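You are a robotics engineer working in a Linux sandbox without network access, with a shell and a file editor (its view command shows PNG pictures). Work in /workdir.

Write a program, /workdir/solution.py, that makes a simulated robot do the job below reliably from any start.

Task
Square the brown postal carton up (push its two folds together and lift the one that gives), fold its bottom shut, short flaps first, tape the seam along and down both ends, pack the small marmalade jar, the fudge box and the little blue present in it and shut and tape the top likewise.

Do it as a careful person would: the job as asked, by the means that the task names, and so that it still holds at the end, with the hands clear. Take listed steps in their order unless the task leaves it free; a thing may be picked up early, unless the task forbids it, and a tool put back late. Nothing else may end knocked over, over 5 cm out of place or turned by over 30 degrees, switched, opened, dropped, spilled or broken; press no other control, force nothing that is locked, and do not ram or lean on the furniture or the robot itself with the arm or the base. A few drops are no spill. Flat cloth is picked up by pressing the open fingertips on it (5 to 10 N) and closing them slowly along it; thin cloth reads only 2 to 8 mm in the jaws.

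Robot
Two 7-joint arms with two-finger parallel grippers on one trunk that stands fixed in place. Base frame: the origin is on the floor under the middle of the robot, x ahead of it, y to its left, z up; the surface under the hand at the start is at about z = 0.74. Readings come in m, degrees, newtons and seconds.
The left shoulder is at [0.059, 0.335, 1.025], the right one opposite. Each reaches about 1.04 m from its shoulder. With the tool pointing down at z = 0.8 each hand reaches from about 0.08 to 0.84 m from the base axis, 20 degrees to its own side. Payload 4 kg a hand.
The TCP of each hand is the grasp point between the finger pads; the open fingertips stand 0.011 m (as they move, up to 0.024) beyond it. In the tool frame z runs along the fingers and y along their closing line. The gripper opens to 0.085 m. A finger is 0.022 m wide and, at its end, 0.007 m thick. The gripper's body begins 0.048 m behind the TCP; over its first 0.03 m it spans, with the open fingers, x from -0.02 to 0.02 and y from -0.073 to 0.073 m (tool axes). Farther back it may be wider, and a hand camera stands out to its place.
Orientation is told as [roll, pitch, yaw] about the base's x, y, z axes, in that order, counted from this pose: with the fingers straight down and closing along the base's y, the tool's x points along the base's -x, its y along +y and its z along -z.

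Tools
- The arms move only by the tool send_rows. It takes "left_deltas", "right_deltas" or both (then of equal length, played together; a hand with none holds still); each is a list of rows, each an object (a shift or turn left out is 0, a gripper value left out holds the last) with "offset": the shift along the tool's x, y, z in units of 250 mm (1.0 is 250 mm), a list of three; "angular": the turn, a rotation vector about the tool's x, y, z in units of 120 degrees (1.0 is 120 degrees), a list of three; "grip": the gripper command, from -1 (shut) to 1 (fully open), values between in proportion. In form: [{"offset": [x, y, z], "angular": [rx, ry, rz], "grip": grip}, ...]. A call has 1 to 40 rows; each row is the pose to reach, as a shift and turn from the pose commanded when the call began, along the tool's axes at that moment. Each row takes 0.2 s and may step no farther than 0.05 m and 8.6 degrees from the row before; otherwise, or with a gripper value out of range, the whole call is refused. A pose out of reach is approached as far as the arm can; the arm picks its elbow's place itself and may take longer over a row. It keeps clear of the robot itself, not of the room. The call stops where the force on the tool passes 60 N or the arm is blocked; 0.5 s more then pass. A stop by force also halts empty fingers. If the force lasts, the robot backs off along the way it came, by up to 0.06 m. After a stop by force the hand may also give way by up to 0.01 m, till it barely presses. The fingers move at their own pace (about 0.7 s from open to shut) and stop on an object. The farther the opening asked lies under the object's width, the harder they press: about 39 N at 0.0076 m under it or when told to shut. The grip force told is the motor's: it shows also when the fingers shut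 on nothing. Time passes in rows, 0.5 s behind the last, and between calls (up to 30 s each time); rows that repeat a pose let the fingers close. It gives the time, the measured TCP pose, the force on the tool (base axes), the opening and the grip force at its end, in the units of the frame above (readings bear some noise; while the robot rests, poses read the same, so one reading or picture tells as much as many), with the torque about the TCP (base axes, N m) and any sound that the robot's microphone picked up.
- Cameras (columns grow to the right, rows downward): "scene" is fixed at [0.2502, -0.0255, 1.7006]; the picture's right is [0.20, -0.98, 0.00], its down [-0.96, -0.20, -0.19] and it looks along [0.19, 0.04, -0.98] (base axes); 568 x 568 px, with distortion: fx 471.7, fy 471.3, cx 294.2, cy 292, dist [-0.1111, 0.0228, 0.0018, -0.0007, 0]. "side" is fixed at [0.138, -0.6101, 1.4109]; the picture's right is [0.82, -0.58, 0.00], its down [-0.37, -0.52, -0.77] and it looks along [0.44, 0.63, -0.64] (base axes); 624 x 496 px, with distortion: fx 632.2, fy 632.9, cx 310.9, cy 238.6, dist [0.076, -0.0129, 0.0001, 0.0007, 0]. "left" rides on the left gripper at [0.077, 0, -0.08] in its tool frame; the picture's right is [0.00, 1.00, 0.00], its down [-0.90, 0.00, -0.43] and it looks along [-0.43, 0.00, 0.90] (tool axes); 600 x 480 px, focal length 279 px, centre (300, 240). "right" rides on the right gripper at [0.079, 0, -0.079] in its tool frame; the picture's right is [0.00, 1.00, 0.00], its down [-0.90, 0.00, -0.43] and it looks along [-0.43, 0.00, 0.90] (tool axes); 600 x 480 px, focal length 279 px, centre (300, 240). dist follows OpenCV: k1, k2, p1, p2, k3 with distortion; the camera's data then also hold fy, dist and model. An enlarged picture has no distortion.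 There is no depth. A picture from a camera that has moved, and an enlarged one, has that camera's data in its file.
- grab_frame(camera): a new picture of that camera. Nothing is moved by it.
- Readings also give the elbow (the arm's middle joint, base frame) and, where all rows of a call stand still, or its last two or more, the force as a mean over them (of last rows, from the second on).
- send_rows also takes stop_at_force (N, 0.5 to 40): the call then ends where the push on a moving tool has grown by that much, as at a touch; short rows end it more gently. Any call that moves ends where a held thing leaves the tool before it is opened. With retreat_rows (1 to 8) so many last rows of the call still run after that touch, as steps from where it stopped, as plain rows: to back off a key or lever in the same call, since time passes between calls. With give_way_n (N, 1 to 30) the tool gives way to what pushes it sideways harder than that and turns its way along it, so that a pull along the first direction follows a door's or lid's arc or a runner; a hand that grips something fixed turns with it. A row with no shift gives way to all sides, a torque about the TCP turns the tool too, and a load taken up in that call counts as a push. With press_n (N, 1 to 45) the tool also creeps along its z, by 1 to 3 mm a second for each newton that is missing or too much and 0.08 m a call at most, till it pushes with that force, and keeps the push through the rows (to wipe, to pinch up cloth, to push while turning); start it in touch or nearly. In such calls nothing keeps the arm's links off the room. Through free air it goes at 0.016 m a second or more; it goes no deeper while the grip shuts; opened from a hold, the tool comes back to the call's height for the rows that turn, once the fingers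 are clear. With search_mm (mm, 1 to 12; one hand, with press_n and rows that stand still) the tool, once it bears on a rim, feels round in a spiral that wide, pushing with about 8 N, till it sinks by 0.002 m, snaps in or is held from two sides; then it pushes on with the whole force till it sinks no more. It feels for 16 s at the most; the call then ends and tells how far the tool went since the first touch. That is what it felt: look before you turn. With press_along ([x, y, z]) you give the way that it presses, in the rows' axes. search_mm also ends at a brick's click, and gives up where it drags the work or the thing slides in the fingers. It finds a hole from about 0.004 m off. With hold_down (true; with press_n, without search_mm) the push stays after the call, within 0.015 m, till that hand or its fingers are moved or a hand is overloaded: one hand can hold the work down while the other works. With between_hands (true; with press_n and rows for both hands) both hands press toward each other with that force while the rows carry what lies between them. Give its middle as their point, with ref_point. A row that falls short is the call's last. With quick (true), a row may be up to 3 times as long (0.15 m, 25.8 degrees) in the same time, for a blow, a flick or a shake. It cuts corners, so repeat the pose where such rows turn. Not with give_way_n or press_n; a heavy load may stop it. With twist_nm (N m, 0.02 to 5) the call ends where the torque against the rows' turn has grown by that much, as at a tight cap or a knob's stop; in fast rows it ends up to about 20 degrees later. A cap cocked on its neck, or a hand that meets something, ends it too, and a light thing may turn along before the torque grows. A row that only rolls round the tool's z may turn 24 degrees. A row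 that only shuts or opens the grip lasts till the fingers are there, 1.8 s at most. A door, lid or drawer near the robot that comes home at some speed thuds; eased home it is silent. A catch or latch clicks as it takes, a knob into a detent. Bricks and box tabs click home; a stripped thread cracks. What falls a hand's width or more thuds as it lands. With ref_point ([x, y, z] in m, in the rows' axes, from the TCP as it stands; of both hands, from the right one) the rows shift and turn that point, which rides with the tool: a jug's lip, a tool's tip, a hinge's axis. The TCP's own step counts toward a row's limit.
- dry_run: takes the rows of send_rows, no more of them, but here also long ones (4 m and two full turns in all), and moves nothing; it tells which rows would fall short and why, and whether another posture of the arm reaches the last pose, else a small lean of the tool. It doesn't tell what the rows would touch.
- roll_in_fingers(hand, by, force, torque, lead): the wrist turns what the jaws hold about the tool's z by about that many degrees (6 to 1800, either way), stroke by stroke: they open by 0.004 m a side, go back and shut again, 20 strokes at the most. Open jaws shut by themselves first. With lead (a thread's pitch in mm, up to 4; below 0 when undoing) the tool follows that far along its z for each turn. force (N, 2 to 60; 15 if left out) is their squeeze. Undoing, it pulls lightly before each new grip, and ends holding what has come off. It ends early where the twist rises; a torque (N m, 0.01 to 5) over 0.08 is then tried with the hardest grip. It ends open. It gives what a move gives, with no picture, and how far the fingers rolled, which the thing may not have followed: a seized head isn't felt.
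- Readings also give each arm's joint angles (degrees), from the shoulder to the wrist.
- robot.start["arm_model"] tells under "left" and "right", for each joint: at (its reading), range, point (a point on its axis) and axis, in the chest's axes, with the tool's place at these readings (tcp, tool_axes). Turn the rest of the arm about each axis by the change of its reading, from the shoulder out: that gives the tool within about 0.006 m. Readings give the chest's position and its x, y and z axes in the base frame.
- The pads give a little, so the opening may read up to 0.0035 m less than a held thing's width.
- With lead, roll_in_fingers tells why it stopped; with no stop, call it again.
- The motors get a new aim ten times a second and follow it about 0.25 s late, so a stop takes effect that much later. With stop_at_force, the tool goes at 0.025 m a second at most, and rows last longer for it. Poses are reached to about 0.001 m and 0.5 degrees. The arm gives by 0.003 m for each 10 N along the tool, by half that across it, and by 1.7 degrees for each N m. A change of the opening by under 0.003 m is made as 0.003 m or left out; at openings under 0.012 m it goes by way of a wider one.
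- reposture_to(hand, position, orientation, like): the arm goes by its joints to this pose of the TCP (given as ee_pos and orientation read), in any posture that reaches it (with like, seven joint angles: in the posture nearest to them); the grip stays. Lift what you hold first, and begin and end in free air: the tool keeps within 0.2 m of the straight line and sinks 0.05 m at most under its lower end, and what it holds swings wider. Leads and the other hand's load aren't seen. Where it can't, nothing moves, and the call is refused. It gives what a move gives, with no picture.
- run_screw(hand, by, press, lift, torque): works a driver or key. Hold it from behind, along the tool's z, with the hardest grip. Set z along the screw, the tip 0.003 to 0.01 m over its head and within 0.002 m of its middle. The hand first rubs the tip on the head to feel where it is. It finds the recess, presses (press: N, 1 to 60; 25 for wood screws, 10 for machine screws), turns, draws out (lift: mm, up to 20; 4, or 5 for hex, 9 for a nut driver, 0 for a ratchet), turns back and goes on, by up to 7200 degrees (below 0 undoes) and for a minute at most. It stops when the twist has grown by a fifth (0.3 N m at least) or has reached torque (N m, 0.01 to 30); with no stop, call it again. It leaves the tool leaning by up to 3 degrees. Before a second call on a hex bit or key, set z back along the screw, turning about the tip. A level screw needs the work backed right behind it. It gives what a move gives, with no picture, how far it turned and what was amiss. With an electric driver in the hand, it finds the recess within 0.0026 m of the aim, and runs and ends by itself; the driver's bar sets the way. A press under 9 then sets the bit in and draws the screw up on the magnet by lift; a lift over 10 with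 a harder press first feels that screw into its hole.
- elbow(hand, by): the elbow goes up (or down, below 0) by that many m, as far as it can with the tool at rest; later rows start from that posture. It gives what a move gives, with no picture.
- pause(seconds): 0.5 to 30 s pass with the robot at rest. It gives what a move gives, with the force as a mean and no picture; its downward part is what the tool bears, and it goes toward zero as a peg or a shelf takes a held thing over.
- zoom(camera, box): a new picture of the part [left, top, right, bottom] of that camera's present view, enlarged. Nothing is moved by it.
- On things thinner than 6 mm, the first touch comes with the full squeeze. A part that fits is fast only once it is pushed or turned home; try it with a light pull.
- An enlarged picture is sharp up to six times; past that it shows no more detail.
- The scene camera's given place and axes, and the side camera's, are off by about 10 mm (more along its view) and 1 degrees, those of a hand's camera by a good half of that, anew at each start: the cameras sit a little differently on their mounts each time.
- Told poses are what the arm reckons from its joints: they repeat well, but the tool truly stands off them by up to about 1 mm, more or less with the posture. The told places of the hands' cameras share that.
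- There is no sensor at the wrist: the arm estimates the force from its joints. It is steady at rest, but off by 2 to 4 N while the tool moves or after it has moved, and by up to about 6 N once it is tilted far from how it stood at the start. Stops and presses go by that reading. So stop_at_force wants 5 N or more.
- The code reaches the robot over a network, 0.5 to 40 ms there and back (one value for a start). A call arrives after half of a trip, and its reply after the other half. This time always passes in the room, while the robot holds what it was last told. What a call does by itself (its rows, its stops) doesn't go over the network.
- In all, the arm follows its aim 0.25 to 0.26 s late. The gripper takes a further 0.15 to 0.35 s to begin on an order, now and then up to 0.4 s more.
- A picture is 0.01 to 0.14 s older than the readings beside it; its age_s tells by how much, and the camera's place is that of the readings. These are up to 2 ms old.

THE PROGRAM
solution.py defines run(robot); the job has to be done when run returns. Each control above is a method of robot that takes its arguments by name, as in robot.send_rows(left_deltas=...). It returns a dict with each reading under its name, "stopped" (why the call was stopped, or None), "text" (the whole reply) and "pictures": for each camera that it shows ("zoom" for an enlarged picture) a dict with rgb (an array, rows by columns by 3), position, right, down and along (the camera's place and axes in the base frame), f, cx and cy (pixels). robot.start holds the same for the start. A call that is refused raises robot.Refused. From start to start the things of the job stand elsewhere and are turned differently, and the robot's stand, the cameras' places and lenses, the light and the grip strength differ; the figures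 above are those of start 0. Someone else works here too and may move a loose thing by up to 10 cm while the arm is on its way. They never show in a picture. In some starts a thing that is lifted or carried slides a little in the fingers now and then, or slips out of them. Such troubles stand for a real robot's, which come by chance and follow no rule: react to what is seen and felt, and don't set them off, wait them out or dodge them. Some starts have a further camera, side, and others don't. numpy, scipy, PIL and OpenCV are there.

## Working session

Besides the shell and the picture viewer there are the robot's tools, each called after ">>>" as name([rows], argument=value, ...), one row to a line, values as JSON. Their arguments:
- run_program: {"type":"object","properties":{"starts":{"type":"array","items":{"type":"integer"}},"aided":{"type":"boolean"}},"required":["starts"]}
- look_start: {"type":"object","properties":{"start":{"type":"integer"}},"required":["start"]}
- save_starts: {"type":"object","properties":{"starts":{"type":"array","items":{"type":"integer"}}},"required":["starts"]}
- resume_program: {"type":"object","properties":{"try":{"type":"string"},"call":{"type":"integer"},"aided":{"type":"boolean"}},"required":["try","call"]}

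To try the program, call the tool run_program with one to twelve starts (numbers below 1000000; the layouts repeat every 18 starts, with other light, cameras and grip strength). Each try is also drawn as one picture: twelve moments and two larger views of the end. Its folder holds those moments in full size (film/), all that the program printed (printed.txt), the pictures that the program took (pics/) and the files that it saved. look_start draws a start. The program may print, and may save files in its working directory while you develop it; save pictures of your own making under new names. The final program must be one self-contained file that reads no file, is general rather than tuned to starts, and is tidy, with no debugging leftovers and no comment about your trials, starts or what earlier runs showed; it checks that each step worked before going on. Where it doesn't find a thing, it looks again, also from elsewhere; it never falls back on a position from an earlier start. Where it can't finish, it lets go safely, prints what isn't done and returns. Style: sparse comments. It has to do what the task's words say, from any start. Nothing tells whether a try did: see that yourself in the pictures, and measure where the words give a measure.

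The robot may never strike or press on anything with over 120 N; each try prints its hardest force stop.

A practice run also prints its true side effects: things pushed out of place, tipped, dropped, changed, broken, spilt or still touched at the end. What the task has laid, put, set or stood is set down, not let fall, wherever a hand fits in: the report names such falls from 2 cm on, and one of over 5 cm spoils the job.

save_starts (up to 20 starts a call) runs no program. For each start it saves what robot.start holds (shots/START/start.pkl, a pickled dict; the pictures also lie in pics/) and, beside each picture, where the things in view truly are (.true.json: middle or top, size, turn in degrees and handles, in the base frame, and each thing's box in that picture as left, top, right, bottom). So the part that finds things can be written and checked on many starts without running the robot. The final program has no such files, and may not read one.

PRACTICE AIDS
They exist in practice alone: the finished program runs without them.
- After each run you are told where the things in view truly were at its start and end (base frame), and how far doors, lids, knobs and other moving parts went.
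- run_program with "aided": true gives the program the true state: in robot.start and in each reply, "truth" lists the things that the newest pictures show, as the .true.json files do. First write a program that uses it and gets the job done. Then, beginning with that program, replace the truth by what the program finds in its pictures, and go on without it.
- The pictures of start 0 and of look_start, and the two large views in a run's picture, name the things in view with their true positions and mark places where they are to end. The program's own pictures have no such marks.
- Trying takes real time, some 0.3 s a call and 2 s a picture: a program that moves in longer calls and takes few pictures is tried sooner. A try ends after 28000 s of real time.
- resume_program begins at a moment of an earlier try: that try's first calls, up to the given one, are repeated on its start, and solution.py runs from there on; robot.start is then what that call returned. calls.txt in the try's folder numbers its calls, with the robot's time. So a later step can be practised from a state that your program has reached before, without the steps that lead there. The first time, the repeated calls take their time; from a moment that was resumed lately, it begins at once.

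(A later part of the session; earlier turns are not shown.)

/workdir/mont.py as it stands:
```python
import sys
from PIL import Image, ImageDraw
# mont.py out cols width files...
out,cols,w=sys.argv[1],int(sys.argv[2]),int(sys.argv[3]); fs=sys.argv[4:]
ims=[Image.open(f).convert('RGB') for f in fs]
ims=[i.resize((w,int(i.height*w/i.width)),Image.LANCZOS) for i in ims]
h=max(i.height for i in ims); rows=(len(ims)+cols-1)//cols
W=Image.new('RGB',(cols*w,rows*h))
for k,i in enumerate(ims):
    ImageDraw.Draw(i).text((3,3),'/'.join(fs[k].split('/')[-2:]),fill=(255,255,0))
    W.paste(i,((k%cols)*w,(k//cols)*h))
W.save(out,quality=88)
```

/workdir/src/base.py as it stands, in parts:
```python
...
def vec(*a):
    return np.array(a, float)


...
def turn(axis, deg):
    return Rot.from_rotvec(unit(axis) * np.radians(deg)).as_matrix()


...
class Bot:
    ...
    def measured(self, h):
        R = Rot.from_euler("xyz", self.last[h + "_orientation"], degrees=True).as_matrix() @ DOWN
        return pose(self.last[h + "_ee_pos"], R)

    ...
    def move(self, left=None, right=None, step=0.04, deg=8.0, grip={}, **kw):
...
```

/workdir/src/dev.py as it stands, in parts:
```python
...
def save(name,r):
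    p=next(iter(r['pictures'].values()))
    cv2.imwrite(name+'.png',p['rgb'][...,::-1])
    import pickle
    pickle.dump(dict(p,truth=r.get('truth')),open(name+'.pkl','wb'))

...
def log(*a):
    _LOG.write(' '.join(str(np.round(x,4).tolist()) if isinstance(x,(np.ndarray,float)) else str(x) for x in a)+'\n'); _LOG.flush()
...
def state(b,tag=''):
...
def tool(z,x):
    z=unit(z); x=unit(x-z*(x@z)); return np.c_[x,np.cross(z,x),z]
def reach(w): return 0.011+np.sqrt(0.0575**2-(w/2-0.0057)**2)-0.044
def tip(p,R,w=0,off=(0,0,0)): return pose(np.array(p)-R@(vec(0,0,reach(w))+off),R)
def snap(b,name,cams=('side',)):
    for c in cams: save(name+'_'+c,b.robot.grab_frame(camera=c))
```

```bash
cd /workdir; R=runs/005_start11; grep -v "^left\|^right\|^chest" $R/log.txt | cut -c1-220; grep "joint ang" $R/log.txt; python3 mont.py v/a.jpg 3 500 $R/a0_*.png $R/a10_*.png $R/a30_right.png
```

```text
clock: 8.3
 t=10.4 C[0.4, -0.115, 0.742] y-90.0 t0 bbf=0 btf=0 bw=178 lbf=0 ltf=0 lw=2 rbf=0 rtf=0 rw=2 FL[0.4, 0.4, -0.3] FR[-0.2, 1.3, -0.4]
 t=11.7 C[0.4, -0.115, 0.742] y-90.0 t0 bbf=0 btf=0 bw=178 lbf=0 ltf=0 lw=2 rbf=0 rtf=0 rw=2 FL[0.5, 1.1, 1.5] FR[0.0, -1.3, -0.5]
clock: 11.7
 t=12.9 C[0.4, -0.115, 0.742] y-90.0 t0 bbf=0 btf=0 bw=178 lbf=0 ltf=0 lw=2 rbf=0 rtf=0 rw=2 FL[0.8, 3.6, 1.6] FR[1.5, -0.4, 0.7]
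4 t=13.8 C[0.4, -0.113, 0.742] y-90.0 t0 bbf=0 btf=0 bw=178 lbf=0 ltf=0 lw=2 rbf=0 rtf=0 rw=2 FL[0.4, 3.8, 0.1] FR[0.0, -0.2, 0.3]
6 t=14.8 C[0.4, -0.114, 0.742] y-90.0 t0 bbf=0 btf=0 bw=178 lbf=0 ltf=0 lw=2 rbf=0 rtf=0 rw=2 FL[0.5, 3.6, -0.4] FR[1.1, -0.9, -0.5]
8 t=15.7 C[0.4, -0.114, 0.742] y-90.0 t0 btf=0 bw=178 ftf=0 lbf=0 ltf=0 lw=2 rbf=0 rtf=0 rw=2 FL[0.5, 3.3, -0.3] FR[1.1, -0.6, -1.7]
10 t=16.6 C[0.4, -0.114, 0.742] y-90.0 t0 btf=0 bw=178 ftf=0 lbf=0 ltf=0 lw=2 rbf=0 rtf=0 rw=2 FL[0.5, 3.4, -0.3] FR[1.5, -1.4, 0.0]
13 t=17.6 C[0.4, -0.114, 0.742] y-90.0 t0 btf=0 bw=178 ftf=0 lbf=0 ltf=0 lw=2 rbf=0 rtf=0 rw=2 FL[0.5, 3.3, -0.4] FR[0.4, 0.6, 0.1]
16 t=18.5 C[0.4, -0.114, 0.742] y-90.0 t0 bw=178 fbf=0 ftf=0 lbf=0 ltf=0 lw=2 rbf=0 rtf=0 rw=2 FL[0.4, 3.2, -0.3] FR[1.4, 0.9, 0.6]
20 t=19.6 C[0.4, -0.114, 0.742] y-90.0 t0 bw=178 fbf=0 ftf=0 lbf=0 ltf=0 lw=2 rbf=0 rtf=0 rw=2 FL[0.5, 3.3, -0.3] FR[0.2, -2.0, 0.0]
25 t=21.0 C[0.4, -0.114, 0.742] y-90.0 t0 bw=178 fbf=0 ftf=0 lbf=0 ltf=0 lw=2 rbf=0 rtf=0 rw=2 FL[0.4, 3.5, -0.3] FR[0.0, -2.2, -0.2]
30 t=22.3 C[0.4, -0.114, 0.742] y-90.0 t0 bbf=0 bw=178 fbf=0 ftf=0 lbf=0 ltf=0 lw=2 rbf=0 rtf=0 rw=2 FL[0.5, 3.3, -0.4] FR[0.7, -1.0, -0.1]
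40 t=24.3 C[0.4, -0.114, 0.742] y-90.0 t0 btf=0 bw=178 fbf=0 ftf=0 lbf=0 ltf=0 lw=2 rbf=0 rtf=0 rw=2 FL[0.6, 3.3, -0.3] FR[1.5, -0.3, -0.8]
50 t=26.2 C[0.4, -0.114, 0.742] y-90.0 t0 bbf=0 bw=178 fbf=0 ftf=0 lbf=0 ltf=0 lw=2 rbf=0 rtf=0 rw=2 FL[0.6, 3.3, -0.3] FR[1.6, -1.3, -0.3]
60 t=28.2 C[0.4, -0.114, 0.742] y-90.0 t0 bbf=0 bw=178 fbf=0 ftf=0 lbf=0 ltf=0 lw=2 rbf=0 rtf=0 rw=2 FL[0.5, 3.3, -0.4] FR[1.0, -0.4, 0.7]
70 t=30.2 C[0.4, -0.114, 0.742] y-90.0 t0 bbf=0 btf=0 bw=178 fbf=0 ftf=0 lbf=0 ltf=0 lw=2 rtf=0 rw=2 FL[0.5, 3.2, -0.3] FR[1.0, 0.0, 0.4]
80 t=32.1 C[0.4, -0.114, 0.742] y-90.0 t0 bbf=0 btf=0 bw=178 fbf=0 ftf=0 lbf=0 ltf=0 lw=2 rbf=0 rw=2 FL[0.5, 3.4, -0.5] FR[0.7, -1.8, 0.8]
 t=35.5 C[0.4, -0.114, 0.742] y-90.0 t0 bw=178 fbf=0 ftf=0 lbf=0 ltf=0 lw=2 rbf=0 rtf=0 rw=2 FL[-0.2, 2.7, 0.3] FR[1.3, 0.8, 0.2]
 t=39.0 C[0.4, -0.114, 0.742] y-90.0 t0 bw=178 fbf=0 ftf=0 lbf=0 ltf=0 lw=2 rbf=0 rtf=0 rw=2 FL[-0.2, 2.6, 0.5] FR[1.4, 0.2, 0.9]
 t=42.5 C[0.4, -0.114, 0.742] y-90.0 t0 bw=178 fbf=0 ftf=0 lbf=0 ltf=0 lw=2 rbf=0 rtf=0 rw=2 FL[-0.1, 2.6, 0.5] FR[1.4, 0.2, 0.9]
 t=46.0 C[0.4, -0.114, 0.742] y-90.0 t0 bw=178 fbf=0 ftf=0 lbf=0 ltf=0 lw=2 rbf=0 rtf=0 rw=2 FL[-0.1, 2.6, 0.5] FR[1.5, 0.3, 0.9]
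left_joint angles: [37.8, 13.0, 12.4, 100.7, -3.0, 66.4, -114.6]
right_joint angles: [-21.1, 8.7, -10.5, 106.2, 1.6, 65.1, -79.9]
left_joint angles: [38.2, 41.0, 0.9, 109.7, -20.6, 24.6, -109.0]
right_joint angles: [-22.9, 36.4, -10.8, 124.4, 4.5, 20.9, -80.0]
```

View /workdir/v/a.jpg

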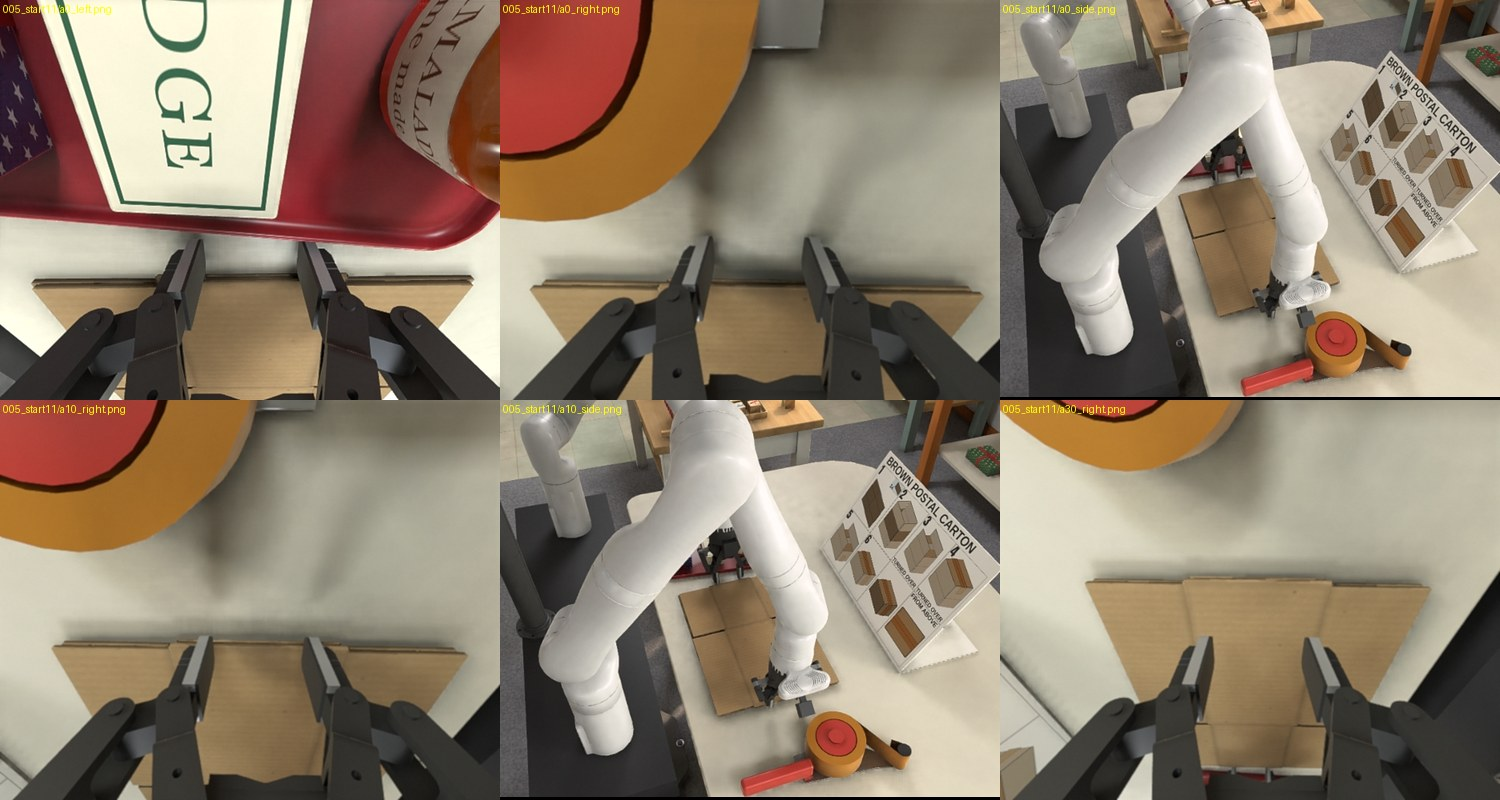

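```bash
cd /workdir; head -12 runs/005_start11/calls.txt; cat > src/x1.py <<'E'

def run(robot):
    b=Bot(robot)
    w=0.05
    RL=tool(turn(X,-10)@-Z,Y); RR=tool(turn(X,5)@-Z,-Y)
    L=lambda y,z,R=RL: tip((0.4,y,z),R,w,(-0.011,0,0))
    Rr=lambda y,z,R=RR: tip((0.4,y,z),R,w,(-0.011,0,0))
    snap(b,'s',('scene',))
    b.move(left=L(-0.012,0.7425),right=Rr(-0.376,0.743),step=0.003); state(b)
    b.move(right=Rr(-0.355,0.743),step=0.001,stop_at_force=10); state(b)
    log(b.last['text'])
    p0=(b.measured('right')@vec(-0.011,0,reach(w),1))[:3]; log(p0)
    dy=p0[1]+0.37+0.002
    for a in (2,4,6,8,10,13,16,20,25,30,40,50,60,70,80,90):
        r=np.radians(a)
        b.move(right=Rr(-0.22-0.15*np.cos(r)+dy,0.738+0.15*np.sin(r),tool(turn(X,5+a/6)@-Z,-Y)),step=0.004); state(b,a)
        if a in(10,30,60,90): snap(b,'a%d'%a,('side','right','scene'))
    b.move(right=Rr(-0.38,0.89),step=0.01); state(b)
    for i in range(3):
        b.last=robot.pause(seconds=3); state(b)
    snap(b,'b')
E
cat src/base.py src/dev.py src/x1.py > solution.py
```

```text
1 5.0 s send_rows
2 8.3 s send_rows
3 10.4 s send_rows
4 11.7 s send_rows
5 11.7 s grab_frame
6 11.7 s grab_frame
7 11.8 s grab_frame
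8 12.9 s send_rows
9 13.8 s send_rows
10 14.8 s send_rows
11 15.7 s send_rows
12 16.6 s send_rows
```

>>> resume_program(try="005_start11", call=4, aided=true)

```text
start 11: the program ran to its end; ended at 54 s after 36 calls; force stops 0; side effects: none; picture: runs/006_start11/film.png
truly, at the start (base frame, m): brown postal carton middle [0.4, -0.115, 0.742], turned -90.0 degrees; small marmalade jar middle [0.466, 0.098, 0.772], turned -97.0 degrees; brown postal carton inside top [0.35, -0.115, 0.818], turned -90.0 degrees; fudge box middle [0.387, 0.108, 0.76], turned -94.0 degrees; little blue present middle [0.308, 0.118, 0.762], turned -99.0 degrees; brown postal carton back top flap middle [0.494, -0.265, 0.751], turned to 0.0 degrees (shut 90.0, open 0.0); brown postal carton right top flap middle [0.49, -0.295, 0.744], turned to -0.0 degrees (shut 90.0, open 0.0); brown postal carton back wall middle [0.4, -0.265, 0.751], turned to 178.0 degrees (shut 90.0, open 0.0); brown postal carton right wall middle [0.4, -0.295, 0.744], turned to 2.0 degrees (shut 90.0, open 0.0); red present tray middle [0.387, 0.108, 0.746], turned -97.0 degrees; brown postal carton front top flap middle [0.494, -0.115, 0.742], turned to 0.0 degrees (shut 90.0, open 0.0); brown postal carton left top flap middle [0.49, -0.085, 0.748], turned to 0.0 degrees (shut 90.0, open 0.0); brown postal carton back bottom flap middle [0.306, -0.265, 0.751], turned to 0.0 degrees (shut 90.0, open 0.0); brown postal carton left wall middle [0.4, -0.085, 0.748], turned to 2.0 degrees (shut 90.0, open 0.0); brown postal carton right bottom flap middle [0.31, -0.295, 0.744], turned to -0.0 degrees (shut 90.0, open 0.0); carton leaflet middle [0.76, -0.17, 0.873], turned -90.0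 degrees
truly, at the end (base frame, m): brown postal carton middle [0.401, -0.116, 0.742], turned -90.0 degrees; small marmalade jar middle [0.466, 0.108, 0.772], turned -96.0 degrees; brown postal carton inside top [0.352, -0.115, 0.818], turned -90.0 degrees; fudge box middle [0.386, 0.116, 0.76], turned -93.0 degrees; little blue present middle [0.306, 0.124, 0.762], turned -98.0 degrees; brown postal carton left wall middle [0.401, -0.085, 0.748], turned to 2.0 degrees (shut 90.0, open 0.0); red present tray middle [0.386, 0.116, 0.746], turned -96.0 degrees; brown postal carton left bottom flap middle [0.312, -0.085, 0.748], turned to 0.3 degrees (shut 90.0, open 0.0); brown postal carton left top flap middle [0.491, -0.086, 0.748], turned to 0.4 degrees (shut 90.0, open 0.0); brown postal carton front bottom flap middle [0.308, -0.115, 0.742], turned to 0.1 degrees (shut 90.0, open 0.0); brown postal carton front top flap middle [0.495, -0.116, 0.742], turned to 0.0 degrees (shut 90.0, open 0.0); red tape gun middle [0.42, -0.51, 0.769], turned 0.0 degrees; brown postal carton right wall middle [0.401, -0.296, 0.744], turned to 2.0 degrees (shut 90.0, open 0.0); brown postal carton back wall middle [0.401, -0.265, 0.751], turned to 178.0 degrees (shut 90.0, open 0.0); brown postal carton right bottom flap middle [0.311, -0.295, 0.744], turned to -0.1 degrees (shut 90.0, open 0.0); brown postal carton right top flap middle [0.491, -0.296, 0.744], turned to -0.0 degrees (shut 90.0, open 0.0)
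truly, parts that move: brown postal carton back top flap turns from 90 (shut) to 0 (open) degrees: 0 at the start, 0 to 0.2 on the way, 0.2 at the end; brown postal carton right top flap turns from 90 (shut) to 0 (open) degrees: -0 at the start, -0.2 to -0 on the way, -0 at the end; brown postal carton back wall turns from 90 (shut) to 0 (open) degrees: 178 at the start, 177.9 to 178 on the way, 178 at the end; brown postal carton right wall turns from 90 (shut) to 0 (open) degrees: 2 at the start, 2 to 2.1 on the way, 2 at the end; brown postal carton front top flap turns from 90 (shut) to 0 (open) degrees: 0 at the start, 0 to 0 on the way, 0 at the end; brown postal carton left top flap turns from 90 (shut) to 0 (open) degrees: 0 at the start, 0 to 0.4 on the way, 0.4 at the end; brown postal carton back bottom flap turns from 90 (shut) to 0 (open) degrees: 0 at the start, 0 to 0.1 on the way, 0.1 at the end; brown postal carton left wall turns from 90 (shut) to 0 (open) degrees: 2 at the start, 2 to 2.1 on the way, 2 at the end
stopped: stopped in row 16 (right hand): the force on the tool changed by as much as was asked; the commanded pose now lies on the row's line, as far along as the tool got
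stopped: stopped in row 7 (right hand): the held thing left the tool; the commanded pose is now the measured one
```

```bash
cd /workdir; R=runs/006_start11; cut -c1-200 $R/log.txt|grep -v "elbow\|chest\|allow" | head -36; python3 mont.py v/a.jpg 3 500 $R/a10_*.png
```

```text
 t=13.0 C[0.4, -0.115, 0.742] y-90.0 t0 bw=178 fbf=0 ftf=0 lbf=0 ltf=0 lw=2 rbf=0 rtf=0 rw=2 FL[1.0, 4.1, 1.9] FR[1.2, -1.0, 0.4]
 t=16.8 C[0.4, -0.112, 0.742] y-90.0 t0 bbf=0 btf=0 bw=178 lbf=0 ltf=0 lw=2 rbf=0 rtf=0 rw=2 FL[0.3, 3.0, 1.2] FR[1.1, -3.4, -0.2] STOP stopped in row 16 (right hand): the force on the tool changed by
clock: 16.8
left_ee_pos: [0.4003, 0.0061, 0.7627]
left_orientation: [0.0, -9.5, -90.0]
left_wrist_force: [0.3, 3.0, 1.2]
left_torque: [-0.35, -0.07, 0.02]
left_opening: 0.0504
left_finger_force: 0.1
left_joint angles: [39.9, 41.4, 2.0, 108.5, -20.5, 25.5, -110.3]
right_ee_pos: [0.4002, -0.3799, 0.7641]
right_orientation: [-0.1, -4.3, 89.8]
right_wrist_force: [1.1, -3.4, -0.2]
right_torque: [0.37, 0.12, 0.0]
right_opening: 0.0504
right_finger_force: 0.1
right_joint angles: [-19.4, 35.8, -9.6, 125.0, 3.8, 20.4, -82.2]
stopped in row 16 (right hand): the force on the tool changed by as much as was asked; the commanded pose now lies on the row's line, as far along as the tool got
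[0.4003, -0.3673, 0.7438]
2 t=17.6 C[0.4, -0.111, 0.742] y-90.0 t0 bbf=0 btf=0 bw=178 lbf=0 ltf=0 lw=2 rbf=0 rtf=0 rw=2 FL[0.7, 4.5, -0.1] FR[0.2, -2.8, -0.2]
4 t=18.5 C[0.4, -0.111, 0.743] y-90.0 t1 bbf=0 btf=0 bw=178 lbf=0 ltf=0 lw=2 rbf=0 rtf=0 rw=2 FL[0.8, 5.0, 0.6] FR[0.4, -3.0, 0.2]
6 t=19.4 C[0.4, -0.111, 0.745] y-90.0 t2 bbf=0 btf=0 bw=178 lbf=0 ltf=0 lw=2 rbf=0 rtf=0 rw=2 FL[0.6, 5.2, 0.7] FR[1.3, -5.3, -0.7]
8 t=20.3 C[0.4, -0.111, 0.746] y-90.0 t2 btf=0 bw=178 ftf=0 lbf=0 ltf=0 lw=2 rbf=0 rtf=0 rw=2 FL[0.8, 5.2, 0.4] FR[1.6, -5.3, -0.7]
10 t=21.2 C[0.4, -0.11, 0.748] y-90.0 t3 btf=0 bw=178 ftf=0 lbf=0 ltf=0 lw=2 rbf=0 rtf=0 rw=2 FL[0.8, 5.7, 0.6] FR[0.6, -4.0, -0.1]
13 t=22.2 C[0.4, -0.11, 0.75] y-90.0 t5 bw=178 fbf=0 ftf=0 lbf=0 ltf=0 lw=2 rbf=0 rtf=0 rw=2 FL[0.7, 6.1, 1.3] FR[-0.5, -5.8, -1.1]
16 t=23.2 C[0.4, -0.109, 0.752] y-90.0 t6 bw=178 fbf=0 ftf=0 lbf=0 ltf=0 lw=2 rbf=0 rtf=0 rw=2 FL[0.7, 6.8, 1.9] FR[-0.2, -7.1, 0.5]
20 t=24.3 C[0.4, -0.108, 0.755] y-90.0 t7 bw=178 fbf=0 ftf=0 lbf=0 ltf=0 lw=2 rbf=0 rtf=0 rw=2 FL[0.9, 8.1, 1.5] FR[1.3, -8.4, -0.4]
25 t=25.6 C[0.401, -0.106, 0.759] y-90.0 t9 bw=178 fbf=0 ftf=0 lbf=0 ltf=0 lw=2 rbf=0 rtf=0 rw=2 FL[0.9, 9.9, 2.2] FR[0.8, -13.7, 1.6]
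30 t=26.9 C[0.401, -0.104, 0.762] y-90.0 t11 btf=0 bw=178 fbf=0 ftf=0 lbf=0 ltf=0 lw=2 rbf=0 rtf=0 rw=2 FL[1.0, 11.8, 2.3] FR[1.5, -15.1, 2.3]
40 t=28.9 C[0.401, -0.099, 0.769] y-90.0 t15 btf=0 bw=177 fbf=0 ftf=0 lbf=0 ltf=0 lw=2 rbf=0 rtf=0 rw=2 FL[1.6, 16.2, 3.6] FR[0.4, -25.0, 5.2]
50 t=30.8 C[0.402, -0.092, 0.776] y-90.0 t19 btf=0 bw=177 fbf=0 ftf=0 lbf=0 ltf=0 lw=2 rbf=0 rtf=0 rw=2 FL[1.7, 23.9, 6.0] FR[-0.5, -36.6, 12.1]
60 t=33.2 C[0.402, -0.087, 0.78] y-89.0 t22 bbf=0 bw=177 fbf=0 ftf=0 lbf=0 ltf=0 lw=2 rbf=0 rtf=0 rw=2 FL[0.4, 30.0, 7.5] FR[3.2, -43.1, 15.9]
70 t=36.0 C[0.402, -0.092, 0.807] y-90.0 t39 bbf=0 btf=0 bw=177 fbf=0 lbf=0 ltf=0 lw=2 rbf=0 rtf=0 rw=2 FL[2.1, -0.4, 1.6] FR[1.2, 0.2, -0.2] STOP stopped in row 7 (right hand): the held thing left th
80 t=37.9 C[0.402, -0.087, 0.814] y-90.0 t44 bbf=0 btf=0 bw=177 fbf=0 lbf=0 ltf=0 lw=2 rbf=0 rtf=0 rw=2 FL[2.1, -0.3, 1.3] FR[1.4, -2.0, 0.0]
90 t=39.8 C[0.402, -0.082, 0.817] y-90.0 t46 bbf=0 btf=0 bw=178 fbf=0 lbf=0 ltf=0 lw=2 rbf=0 rtf=0 rw=2 FL[1.8, 3.0, 2.0] FR[-0.3, -8.2, 7.2]
 t=43.6 C[0.401, -0.116, 0.742] y-90.0 t0 bw=178 fbf=0 ftf=0 lbf=0 ltf=0 lw=2 rbf=0 rtf=0 rw=2 FL[0.4, 1.0, 0.6] FR[3.1, -0.5, -0.8]
```

View /workdir/v/a.jpg

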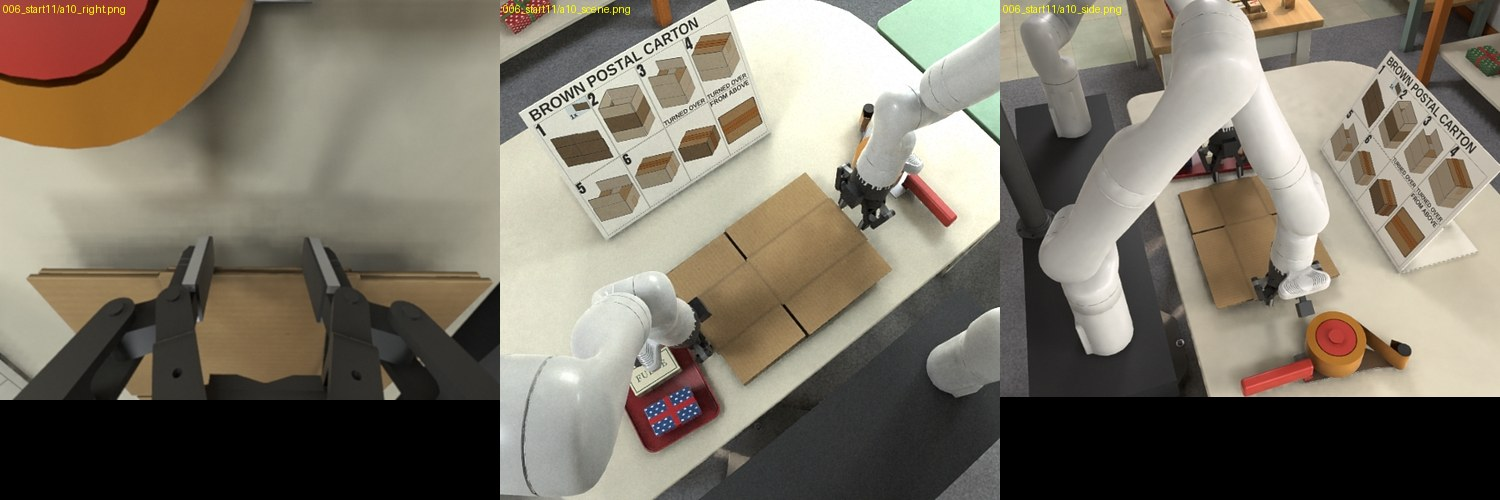

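```bash
cd /workdir; cat > src/x1.py <<'E'

def run(robot):
    b=Bot(robot)
    w=0.05
    RL=tool(turn(X,-12)@-Z,Y); RR=tool(turn(X,12)@-Z,-Y)
    L=lambda y,z,R=RL: tip((0.4,y,z),R,w,(-0.011,0,0))
    Rr=lambda y,z,R=RR: tip((0.4,y,z),R,w,(-0.011,0,0))
    snap(b,'s',('scene',))
    save('zl',robot.zoom(camera='left',box=[470,300,570,380]))
    b.move(left=L(-0.012,0.7435),right=Rr(-0.376,0.7487),step=0.003); state(b)
    snap(b,'s',('scene',))
    for d,h in ((0.004,0),(0.008,0),(0.008,0.008),(0.012,0.008),(0.016,0.008),(0.020,0.008),(0.026,0.008),(0.032,0.008),(0.032,0.015),(0.032,0.025),(0.032,0.04),(0.032,0.06)):
        b.move(left=L(-0.012-d/2,0.7435),right=Rr(-0.372+d/2,0.7487+h),step=0.002); state(b,(d,h))
        log((b.measured('left')@vec(-0.011,0,reach(w),1))[:3],(b.measured('right')@vec(-0.011,0,reach(w),1))[:3],b.last['left_orientation'],b.last['right_orientation'])
    snap(b,'b')
E
cat src/base.py src/dev.py src/x1.py > solution.py
```

```text
(no output)
```

>>> resume_program(try="005_start11", call=4, aided=true)

```text
start 11: the program ran to its end; ended at 28 s after 17 calls; force stops 0; side effects: parcel back is still touched; parcel left is still touched; picture: runs/007_start11/film.png
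truly, at the start (base frame, m): brown postal carton middle [0.4, -0.115, 0.742], turned -90.0 degrees; small marmalade jar middle [0.466, 0.098, 0.772], turned -97.0 degrees; brown postal carton inside top [0.35, -0.115, 0.818], turned -90.0 degrees; fudge box middle [0.387, 0.108, 0.76], turned -94.0 degrees; little blue present middle [0.308, 0.118, 0.762], turned -99.0 degrees; brown postal carton back top flap middle [0.494, -0.265, 0.751], turned to 0.0 degrees (shut 90.0, open 0.0); brown postal carton right top flap middle [0.49, -0.295, 0.744], turned to -0.0 degrees (shut 90.0, open 0.0); brown postal carton back wall middle [0.4, -0.265, 0.751], turned to 178.0 degrees (shut 90.0, open 0.0); brown postal carton right wall middle [0.4, -0.295, 0.744], turned to 2.0 degrees (shut 90.0, open 0.0); red present tray middle [0.387, 0.108, 0.746], turned -97.0 degrees; brown postal carton front top flap middle [0.494, -0.115, 0.742], turned to 0.0 degrees (shut 90.0, open 0.0); brown postal carton left top flap middle [0.49, -0.085, 0.748], turned to 0.0 degrees (shut 90.0, open 0.0); brown postal carton back bottom flap middle [0.306, -0.265, 0.751], turned to 0.0 degrees (shut 90.0, open 0.0); brown postal carton left wall middle [0.4, -0.085, 0.748], turned to 2.0 degrees (shut 90.0, open 0.0); brown postal carton right bottom flap middle [0.31, -0.295, 0.744], turned to -0.0 degrees (shut 90.0, open 0.0); carton leaflet middle [0.76, -0.17, 0.873], turned -90.0 degrees
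truly, at the end (base frame, m): brown postal carton middle [0.402, -0.122, 0.746], turned -90.0 degrees; small marmalade jar middle [0.466, 0.098, 0.772], turned -97.0 degrees; brown postal carton inside top [0.352, -0.118, 0.823], turned -90.0 degrees; fudge box middle [0.387, 0.108, 0.76], turned -94.0 degrees; little blue present middle [0.308, 0.118, 0.762], turned -99.0 degrees; brown postal carton left wall middle [0.402, -0.085, 0.774], turned to 20.0 degrees (shut 90.0, open 0.0); brown postal carton right wall middle [0.401, -0.297, 0.779], turned to 20.0 degrees (shut 90.0, open 0.0); red present tray middle [0.387, 0.108, 0.746], turned -97.0 degrees; brown postal carton back wall middle [0.401, -0.26, 0.807], turned to 160.0 degrees (shut 90.0, open 0.0); brown postal carton left bottom flap middle [0.312, -0.085, 0.774], turned to 0.0 degrees (shut 90.0, open 0.0); brown postal carton left top flap middle [0.492, -0.085, 0.774], turned to 0.0 degrees (shut 90.0, open 0.0); brown postal carton right top flap middle [0.491, -0.297, 0.779], turned to -0.0 degrees (shut 90.0, open 0.0); brown postal carton right bottom flap middle [0.311, -0.296, 0.779], turned to -0.0 degrees (shut 90.0, open 0.0); red tape gun middle [0.42, -0.51, 0.769], turned 0.0 degrees; brown postal carton front bottom flap middle [0.308, -0.121, 0.746], turned to 0.0 degrees (shut 90.0, open 0.0); brown postal carton back top flap middle [0.495, -0.26, 0.807], turned to 0.0 degrees (shut 90.0, open 0.0)
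truly, parts that move: brown postal carton back top flap turns from 90 (shut) to 0 (open) degrees: 0 at the start, 0 to 0 on the way, 0 at the end; brown postal carton right top flap turns from 90 (shut) to 0 (open) degrees: -0 at the start, -0 to -0 on the way, -0 at the end; brown postal carton back wall turns from 90 (shut) to 0 (open) degrees: 178 at the start, 159.8 to 178 on the way, 160 at the end; brown postal carton right wall turns from 90 (shut) to 0 (open) degrees: 2 at the start, 2 to 20.2 on the way, 20 at the end; brown postal carton front top flap turns from 90 (shut) to 0 (open) degrees: 0 at the start, 0 to 0 on the way, 0 at the end; brown postal carton left top flap turns from 90 (shut) to 0 (open) degrees: 0 at the start, 0 to 0 on the way, 0 at the end; brown postal carton back bottom flap turns from 90 (shut) to 0 (open) degrees: 0 at the start, 0 to 0 on the way, 0 at the end; brown postal carton left wall turns from 90 (shut) to 0 (open) degrees: 2 at the start, 2 to 20.2 on the way, 20 at the end
stopped: stopped in row 10 (left hand): the held thing left the tool; the commanded pose is now the measured one
```

```bash
cd /workdir; R=$(ls -d runs/* | tail -1); cut -c1-200 $R/log.txt; python3 mont.py v/a.jpg 2 600 $R/zl.png $R/b_side.png
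```

```text
 t=13.1 C[0.4, -0.115, 0.742] y-90.0 t0 bw=178 fbf=0 ftf=0 lbf=0 ltf=0 lw=2 rbf=0 rtf=0 rw=2 FL[0.6, 4.1, 3.0] FR[1.4, -0.7, 0.2]
(0.004, 0) t=14.2 C[0.4, -0.116, 0.742] y-90.0 t0 btf=0 bw=178 ftf=0 lbf=0 ltf=0 lw=2 rbf=0 rtf=0 rw=2 FL[2.1, 4.7, 3.3] FR[0.3, -2.9, 0.5]
[0.4005, -0.0123, 0.7445] [0.4006, -0.3715, 0.7489] [0.2, -12.0, -90.1] [0.1, -11.9, 89.8]
(0.008, 0) t=14.9 C[0.4, -0.116, 0.742] y-90.0 t0 btf=0 bw=178 ftf=0 lbf=0 ltf=0 lw=2 rbf=0 rtf=0 rw=2 FL[1.7, 9.0, 4.4] FR[0.4, -7.1, 0.6]
[0.4005, -0.0124, 0.7443] [0.4006, -0.3712, 0.7488] [0.1, -11.8, -90.0] [0.1, -11.7, 89.7]
(0.008, 0.008) t=16.2 C[0.4, -0.116, 0.744] y-90.0 t1 btf=0 bw=178 ftf=0 lbf=0 ltf=0 lw=2 rbf=0 rtf=0 rw=2 FL[1.7, 8.9, 4.4] FR[0.2, -6.5, -1.0]
[0.4005, -0.0124, 0.7443] [0.4004, -0.3709, 0.7568] [0.1, -11.7, -90.0] [0.1, -11.7, 89.7]
(0.012, 0.008) t=17.0 C[0.4, -0.116, 0.744] y-90.0 t1 btf=0 bw=178 ftf=0 lbf=0 ltf=0 lw=2 rbf=0 rtf=0 rw=2 FL[1.1, 11.4, 5.3] FR[0.1, -9.4, -0.5]
[0.4005, -0.0123, 0.7443] [0.4008, -0.3707, 0.7575] [0.0, -11.6, -89.9] [0.0, -11.6, 89.7]
(0.016, 0.008) t=17.7 C[0.4, -0.116, 0.744] y-90.0 t1 btf=0 bw=178 ftf=0 lbf=0 ltf=0 lw=2 rbf=0 rtf=0 rw=2 FL[1.3, 14.8, 6.3] FR[0.3, -12.1, -0.2]
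[0.4007, -0.0124, 0.7442] [0.4014, -0.3707, 0.7573] [0.0, -11.5, -89.8] [0.0, -11.4, 89.7]
(0.02, 0.008) t=18.4 C[0.4, -0.116, 0.744] y-90.0 t1 btf=0 bw=177 ftf=0 lbf=0 ltf=0 lw=2 rbf=0 rtf=0 rw=2 FL[1.5, 18.2, 7.0] FR[0.2, -15.3, 0.0]
[0.4007, -0.0124, 0.744] [0.4016, -0.3705, 0.758] [0.0, -11.3, -89.8] [0.0, -11.1, 89.7]
(0.026, 0.008) t=19.9 C[0.401, -0.116, 0.742] y-90.0 t0 btf=0 bw=174 ftf=0 lbf=0 ltf=0 lw=5 rbf=0 rtf=0 rw=5 FL[0.7, 23.3, 9.3] FR[0.0, -19.6, 0.4]
[0.4011, -0.0125, 0.7439] [0.4024, -0.3703, 0.7582] [-0.3, -11.0, -89.6] [0.0, -10.9, 89.8]
(0.032, 0.008) t=20.8 C[0.401, -0.116, 0.742] y-90.0 t0 btf=0 bw=174 ftf=0 lbf=0 ltf=0 lw=5 rbf=0 rtf=0 rw=5 FL[0.6, 27.2, 10.1] FR[0.0, -26.0, 1.0]
[0.4011, -0.0126, 0.7439] [0.4024, -0.3702, 0.7584] [-0.3, -10.8, -89.6] [0.0, -10.6, 89.8]
(0.032, 0.015) t=22.1 C[0.401, -0.117, 0.742] y-90.0 t0 btf=0 bw=171 ftf=0 lbf=0 ltf=0 lw=8 rbf=0 rtf=0 rw=8 FL[0.9, 27.3, 10.6] FR[-0.6, -24.2, 0.8]
[0.4012, -0.0126, 0.7439] [0.4024, -0.3694, 0.7659] [-0.3, -10.8, -89.6] [0.0, -10.7, 89.8]
(0.032, 0.025) t=23.6 C[0.401, -0.117, 0.742] y-90.0 t0 btf=0 bw=167 ftf=0 lbf=0 ltf=0 lw=12 rbf=0 rtf=0 rw=12 FL[0.6, 27.0, 9.8] FR[1.1, -22.1, 2.1]
[0.4012, -0.0126, 0.7439] [0.402, -0.3676, 0.7763] [-0.3, -10.8, -89.6] [-0.1, -10.8, 89.8]
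(0.032, 0.04) t=25.7 C[0.401, -0.119, 0.742] y-90.0 t0 btf=0 bw=161 ftf=0 lbf=0 ltf=0 lw=18 rbf=0 rtf=0 rw=18 FL[-0.2, 24.3, 9.3] FR[1.0, -18.4, 2.9]
[0.4012, -0.0143, 0.7438] [0.4021, -0.3655, 0.7913] [-0.2, -10.8, -89.7] [-0.1, -11.1, 89.8]
(0.032, 0.06) t=28.4 C[0.402, -0.122, 0.746] y-90.0 t2 btf=0 bw=159 fbf=0 lbf=0 ltf=0 lw=20 rbf=0 rtf=0 rw=20 FL[2.3, 2.4, -0.5] FR[1.3, -3.7, 0.3] STOP stopped in row 10 (left hand): the held thing l
[0.4005, -0.0168, 0.744] [0.4022, -0.3646, 0.8097] [0.0, -10.6, -90.1] [-0.2, -11.2, 89.6]
```

View /workdir/v/a.jpg

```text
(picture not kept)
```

```bash
cd /workdir; cat > src/x1.py <<'E'

def run(robot):
    b=Bot(robot)
    w=0.05
    RL=tool(turn(X,-12)@-Z,Y); RR=tool(turn(X,12)@-Z,-Y)
    L=lambda y,z,R=RL: tip((0.4,y,z),R,w,(-0.011,0,0))
    Rr=lambda y,z,R=RR: tip((0.4,y,z),R,w,(-0.011,0,0))
    snap(b,'s',('scene',))
    def arc(a,d,dz=0):
        r=np.radians(a); return Rr(-0.222-0.15*np.cos(r)+d/2,0.7435+0.15*np.sin(r)+dz)
    b.move(left=L(-0.012,0.7435),right=Rr(-0.376,0.7487),step=0.003); state(b)
    b.move(left=[L(-0.012-d/2,0.7435) for d in (0.008,0.012,0.03,0.03)],right=[arc(2,0.008),arc(5,0.012),arc(5,0.03),arc(10,0.03)],step=0.003); state(b)
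    for a,d in ((15,0.02),(20,0.014),(30,0.01),(40,0.008),(50,0.008),(60,0.006)):
        b.move(left=L(-0.012-d/2,0.7435),right=arc(a,d),step=0.006); state(b,a)
    b.move(right=arc(60,-0.1),step=0.006); state(b,'rel')
    b.last=robot.pause(seconds=5); state(b)
    for a in (70,80,90):
        b.move(right=arc(a,-0.006,-0.015),step=0.006); state(b,a)
    snap(b,'a')
    b.move(right=arc(90,-0.1,-0.015),step=0.006); state(b,'rel')
    b.last=robot.pause(seconds=5); state(b)
    for a in (90,100,110):
        b.move(right=arc(a,-0.006,-0.015),step=0.006); state(b,a)
    snap(b,'b')
    b.move(right=arc(90,-0.1,-0.015),step=0.006); state(b,'rel')
    for i in range(3):
        b.last=robot.pause(seconds=10); state(b)
E
cat src/base.py src/dev.py src/x1.py > solution.py
```

```text
(no output)
```

>>> resume_program(try="005_start11", call=4, aided=true)

```text
start 11: the program ran to its end; ended at 87 s after 25 calls; force stops 0; side effects: none; picture: runs/008_start11/film.png
truly, at the start (base frame, m): brown postal carton middle [0.4, -0.115, 0.742], turned -90.0 degrees; small marmalade jar middle [0.466, 0.098, 0.772], turned -97.0 degrees; brown postal carton inside top [0.35, -0.115, 0.818], turned -90.0 degrees; fudge box middle [0.387, 0.108, 0.76], turned -94.0 degrees; little blue present middle [0.308, 0.118, 0.762], turned -99.0 degrees; brown postal carton back top flap middle [0.494, -0.265, 0.751], turned to 0.0 degrees (shut 90.0, open 0.0); brown postal carton right top flap middle [0.49, -0.295, 0.744], turned to -0.0 degrees (shut 90.0, open 0.0); brown postal carton back wall middle [0.4, -0.265, 0.751], turned to 178.0 degrees (shut 90.0, open 0.0); brown postal carton right wall middle [0.4, -0.295, 0.744], turned to 2.0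 degrees (shut 90.0, open 0.0); red present tray middle [0.387, 0.108, 0.746], turned -97.0 degrees; brown postal carton front top flap middle [0.494, -0.115, 0.742], turned to 0.0 degrees (shut 90.0, open 0.0); brown postal carton left top flap middle [0.49, -0.085, 0.748], turned to 0.0 degrees (shut 90.0, open 0.0); brown postal carton back bottom flap middle [0.306, -0.265, 0.751], turned to 0.0 degrees (shut 90.0, open 0.0); brown postal carton left wall middle [0.4, -0.085, 0.748], turned to 2.0 degrees (shut 90.0, open 0.0); brown postal carton right bottom flap middle [0.31, -0.295, 0.744], turned to -0.0 degrees (shut 90.0, open 0.0); carton leaflet middle [0.76, -0.17, 0.873], turned -90.0 degrees
truly, at the end (base frame, m): brown postal carton middle [0.402, -0.123, 0.742], turned -90.0 degrees; small marmalade jar middle [0.466, 0.098, 0.772], turned -97.0 degrees; brown postal carton inside top [0.352, -0.123, 0.818], turned -90.0 degrees; fudge box middle [0.387, 0.108, 0.76], turned -94.0 degrees; little blue present middle [0.308, 0.118, 0.762], turned -99.0 degrees; brown postal carton left wall middle [0.402, -0.089, 0.769], turned to 18.1 degrees (shut 90.0, open 0.0); brown postal carton back wall middle [0.402, -0.265, 0.792], turned to 161.9 degrees (shut 90.0, open 0.0); red present tray middle [0.387, 0.108, 0.746], turned -97.0 degrees; brown postal carton left bottom flap middle [0.312, -0.089, 0.769], turned to -0.0 degrees (shut 90.0, open 0.0); brown postal carton left top flap middle [0.492, -0.089, 0.769], turned to -0.0 degrees (shut 90.0, open 0.0); brown postal carton right wall middle [0.402, -0.3, 0.765], turned to 18.1 degrees (shut 90.0, open 0.0); brown postal carton back bottom flap middle [0.308, -0.265, 0.792], turned to 0.0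 degrees (shut 90.0, open 0.0); brown postal carton back top flap middle [0.496, -0.265, 0.792], turned to 0.0 degrees (shut 90.0, open 0.0); brown postal carton front bottom flap middle [0.308, -0.123, 0.742], turned to 0.0 degrees (shut 90.0, open 0.0); brown postal carton front top flap middle [0.496, -0.123, 0.742], turned to 0.1 degrees (shut 90.0, open 0.0); brown postal carton right bottom flap middle [0.312, -0.3, 0.765], turned to -0.1 degrees (shut 90.0, open 0.0)
truly, parts that move: brown postal carton back top flap turns from 90 (shut) to 0 (open) degrees: 0 at the start, 0 to 0 on the way, 0 at the end; brown postal carton right top flap turns from 90 (shut) to 0 (open) degrees: -0 at the start, -0.1 to -0 on the way, -0.1 at the end; brown postal carton back wall turns from 90 (shut) to 0 (open) degrees: 178 at the start, 118.1 to 178 on the way, 161.9 at the end; brown postal carton right wall turns from 90 (shut) to 0 (open) degrees: 2 at the start, 2 to 61.9 on the way, 18.1 at the end; brown postal carton front top flap turns from 90 (shut) to 0 (open) degrees: 0 at the start, 0 to 0.1 on the way, 0.1 at the end; brown postal carton left top flap turns from 90 (shut) to 0 (open) degrees: 0 at the start, 0 to 0 on the way, -0 at the end; brown postal carton back bottom flap turns from 90 (shut) to 0 (open) degrees: 0 at the start, 0 to 0 on the way, 0 at the end; brown postal carton left wall turns from 90 (shut) to 0 (open) degrees: 2 at the start, 2 to 61.9 on the way, 18.1 at the end
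stopped: stopped in row 3 (left hand): the held thing left the tool; the commanded pose is now the measured one
```

```bash
cd /workdir; R=$(ls -d runs/* | tail -1); cut -c1-200 $R/log.txt; python3 mont.py v/a.jpg 2 500 $R/a_side.png $R/b_side.png
```

```text
 t=13.0 C[0.4, -0.116, 0.742] y-90.0 t0 bw=178 fbf=0 ftf=0 lbf=0 ltf=0 lw=2 rbf=0 rtf=0 rw=2 FL[0.6, 4.2, 2.0] FR[0.8, -1.1, 0.3]
 t=16.4 C[0.4, -0.117, 0.742] y-90.0 t0 btf=0 bw=169 ftf=0 lbf=0 ltf=0 lw=10 rbf=0 rtf=0 rw=10 FL[-0.5, 27.0, 8.1] FR[0.3, -25.7, 2.2]
15 t=17.5 C[0.4, -0.117, 0.742] y-90.0 t0 btf=0 bw=164 ftf=0 lbf=0 ltf=0 lw=15 rbf=0 rtf=0 rw=15 FL[0.2, 18.2, 6.4] FR[-0.3, -16.6, 1.6]
20 t=18.8 C[0.401, -0.115, 0.748] y-90.0 t3 btf=0 bw=169 fbf=0 lbf=0 ltf=0 lw=10 rbf=0 rtf=0 rw=10 FL[2.2, 3.0, -0.9] FR[1.2, -3.2, 0.5] STOP stopped in row 3 (left hand): the held thing left the tool
30 t=20.5 C[0.401, -0.116, 0.742] y-90.0 t0 bbf=0 btf=0 bw=149 fbf=0 lbf=0 ltf=0 lw=30 rbf=0 rtf=0 rw=30 FL[1.2, 12.5, 4.0] FR[1.2, -10.4, 2.9]
40 t=22.0 C[0.401, -0.117, 0.742] y-90.0 t0 bbf=0 btf=0 bw=139 fbf=0 lbf=0 ltf=0 lw=40 rbf=0 rtf=0 rw=40 FL[1.4, 10.6, 3.6] FR[0.8, -9.2, 2.5]
50 t=23.5 C[0.401, -0.118, 0.742] y-90.0 t0 bbf=0 btf=0 bw=128 fbf=0 lbf=0 ltf=0 lw=51 rbf=0 rtf=0 rw=51 FL[1.6, 10.0, 3.7] FR[2.3, -7.3, 4.3]
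60 t=25.0 C[0.401, -0.119, 0.742] y-90.0 t0 bbf=0 btf=0 bw=118 fbf=0 lbf=0 ltf=0 lw=61 rbf=0 rtf=0 rw=61 FL[1.1, 7.5, 2.7] FR[1.0, -5.8, 5.7]
rel t=27.3 C[0.402, -0.123, 0.742] y-90.0 t0 bbf=0 btf=0 bw=161 fbf=0 ftf=0 lbf=0 ltf=0 lw=18 rbf=0 rw=18 FL[0.5, 0.2, -0.1] FR[1.4, -0.6, -0.2]
 t=32.8 C[0.402, -0.123, 0.742] y-90.0 t0 bbf=0 btf=0 bw=161 fbf=0 ftf=0 lbf=0 ltf=0 lw=18 rbf=0 rw=18 FL[0.6, 0.4, -0.3] FR[1.4, -0.5, -0.1]
70 t=35.7 C[0.402, -0.123, 0.742] y-90.0 t0 bbf=0 btf=0 bw=161 fbf=0 lbf=0 ltf=0 lw=18 rbf=0 rtf=0 rw=18 FL[0.5, 0.5, -0.6] FR[0.6, -1.6, 0.9]
80 t=37.3 C[0.402, -0.123, 0.742] y-90.0 t0 bbf=0 btf=0 bw=161 fbf=0 ftf=0 lbf=0 ltf=0 lw=18 rbf=0 rw=18 FL[0.5, 0.7, -0.2] FR[1.0, -1.6, 1.1]
90 t=38.8 C[0.402, -0.123, 0.742] y-90.0 t0 bbf=0 btf=0 bw=161 fbf=0 ftf=0 lbf=0 ltf=0 lw=18 rbf=0 rw=18 FL[0.5, 0.8, -0.4] FR[0.5, -0.9, -0.6]
rel t=40.9 C[0.402, -0.123, 0.742] y-90.0 t0 bbf=0 btf=0 bw=161 fbf=0 ftf=0 lbf=0 ltf=0 lw=18 rbf=0 rw=18 FL[0.5, 0.7, -0.2] FR[1.8, -1.5, -0.5]
 t=46.5 C[0.402, -0.123, 0.742] y-90.0 t0 bbf=0 btf=0 bw=161 fbf=0 ftf=0 lbf=0 ltf=0 lw=18 rbf=0 rw=18 FL[0.6, 0.7, -0.3] FR[1.9, -1.4, -0.5]
90 t=48.6 C[0.402, -0.123, 0.742] y-90.0 t0 bbf=0 btf=0 bw=161 fbf=0 ftf=0 lbf=0 ltf=0 lw=18 rbf=0 rw=18 FL[0.5, 0.7, -0.4] FR[2.0, -0.7, 1.4]
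100 t=50.1 C[0.402, -0.123, 0.742] y-90.0 t0 bbf=0 btf=0 bw=161 fbf=0 ftf=0 lbf=0 ltf=0 lw=18 rbf=0 rw=18 FL[0.5, 0.6, -0.3] FR[0.3, -1.0, 0.2]
110 t=51.6 C[0.402, -0.123, 0.742] y-90.0 t0 bbf=0 btf=0 bw=161 fbf=0 ftf=0 lbf=0 ltf=0 lw=18 rbf=0 rw=18 FL[0.5, 0.7, -0.4] FR[1.2, -1.3, -0.2]
rel t=55.5 C[0.402, -0.123, 0.742] y-90.0 t0 bbf=0 btf=0 bw=161 fbf=0 ftf=0 lbf=0 ltf=0 lw=18 rbf=0 rw=18 FL[0.5, 0.6, -0.3] FR[1.9, -0.5, -0.4]
 t=66.1 C[0.402, -0.123, 0.742] y-90.0 t0 bbf=0 btf=0 bw=161 fbf=0 ftf=0 lbf=0 ltf=0 lw=18 rbf=0 rw=18 FL[0.6, 0.6, -0.2] FR[1.9, -0.4, -0.4]
 t=76.6 C[0.402, -0.123, 0.742] y-90.0 t0 bbf=0 btf=0 bw=161 fbf=0 ftf=0 lbf=0 ltf=0 lw=18 rbf=0 rw=18 FL[0.5, 0.7, -0.2] FR[1.9, -0.5, -0.3]
 t=87.1 C[0.402, -0.123, 0.742] y-90.0 t0 bbf=0 btf=0 bw=161 fbf=0 ftf=0 lbf=0 ltf=0 lw=18 rbf=0 rw=18 FL[0.6, 0.6, -0.3] FR[1.9, -0.5, -0.3]
```

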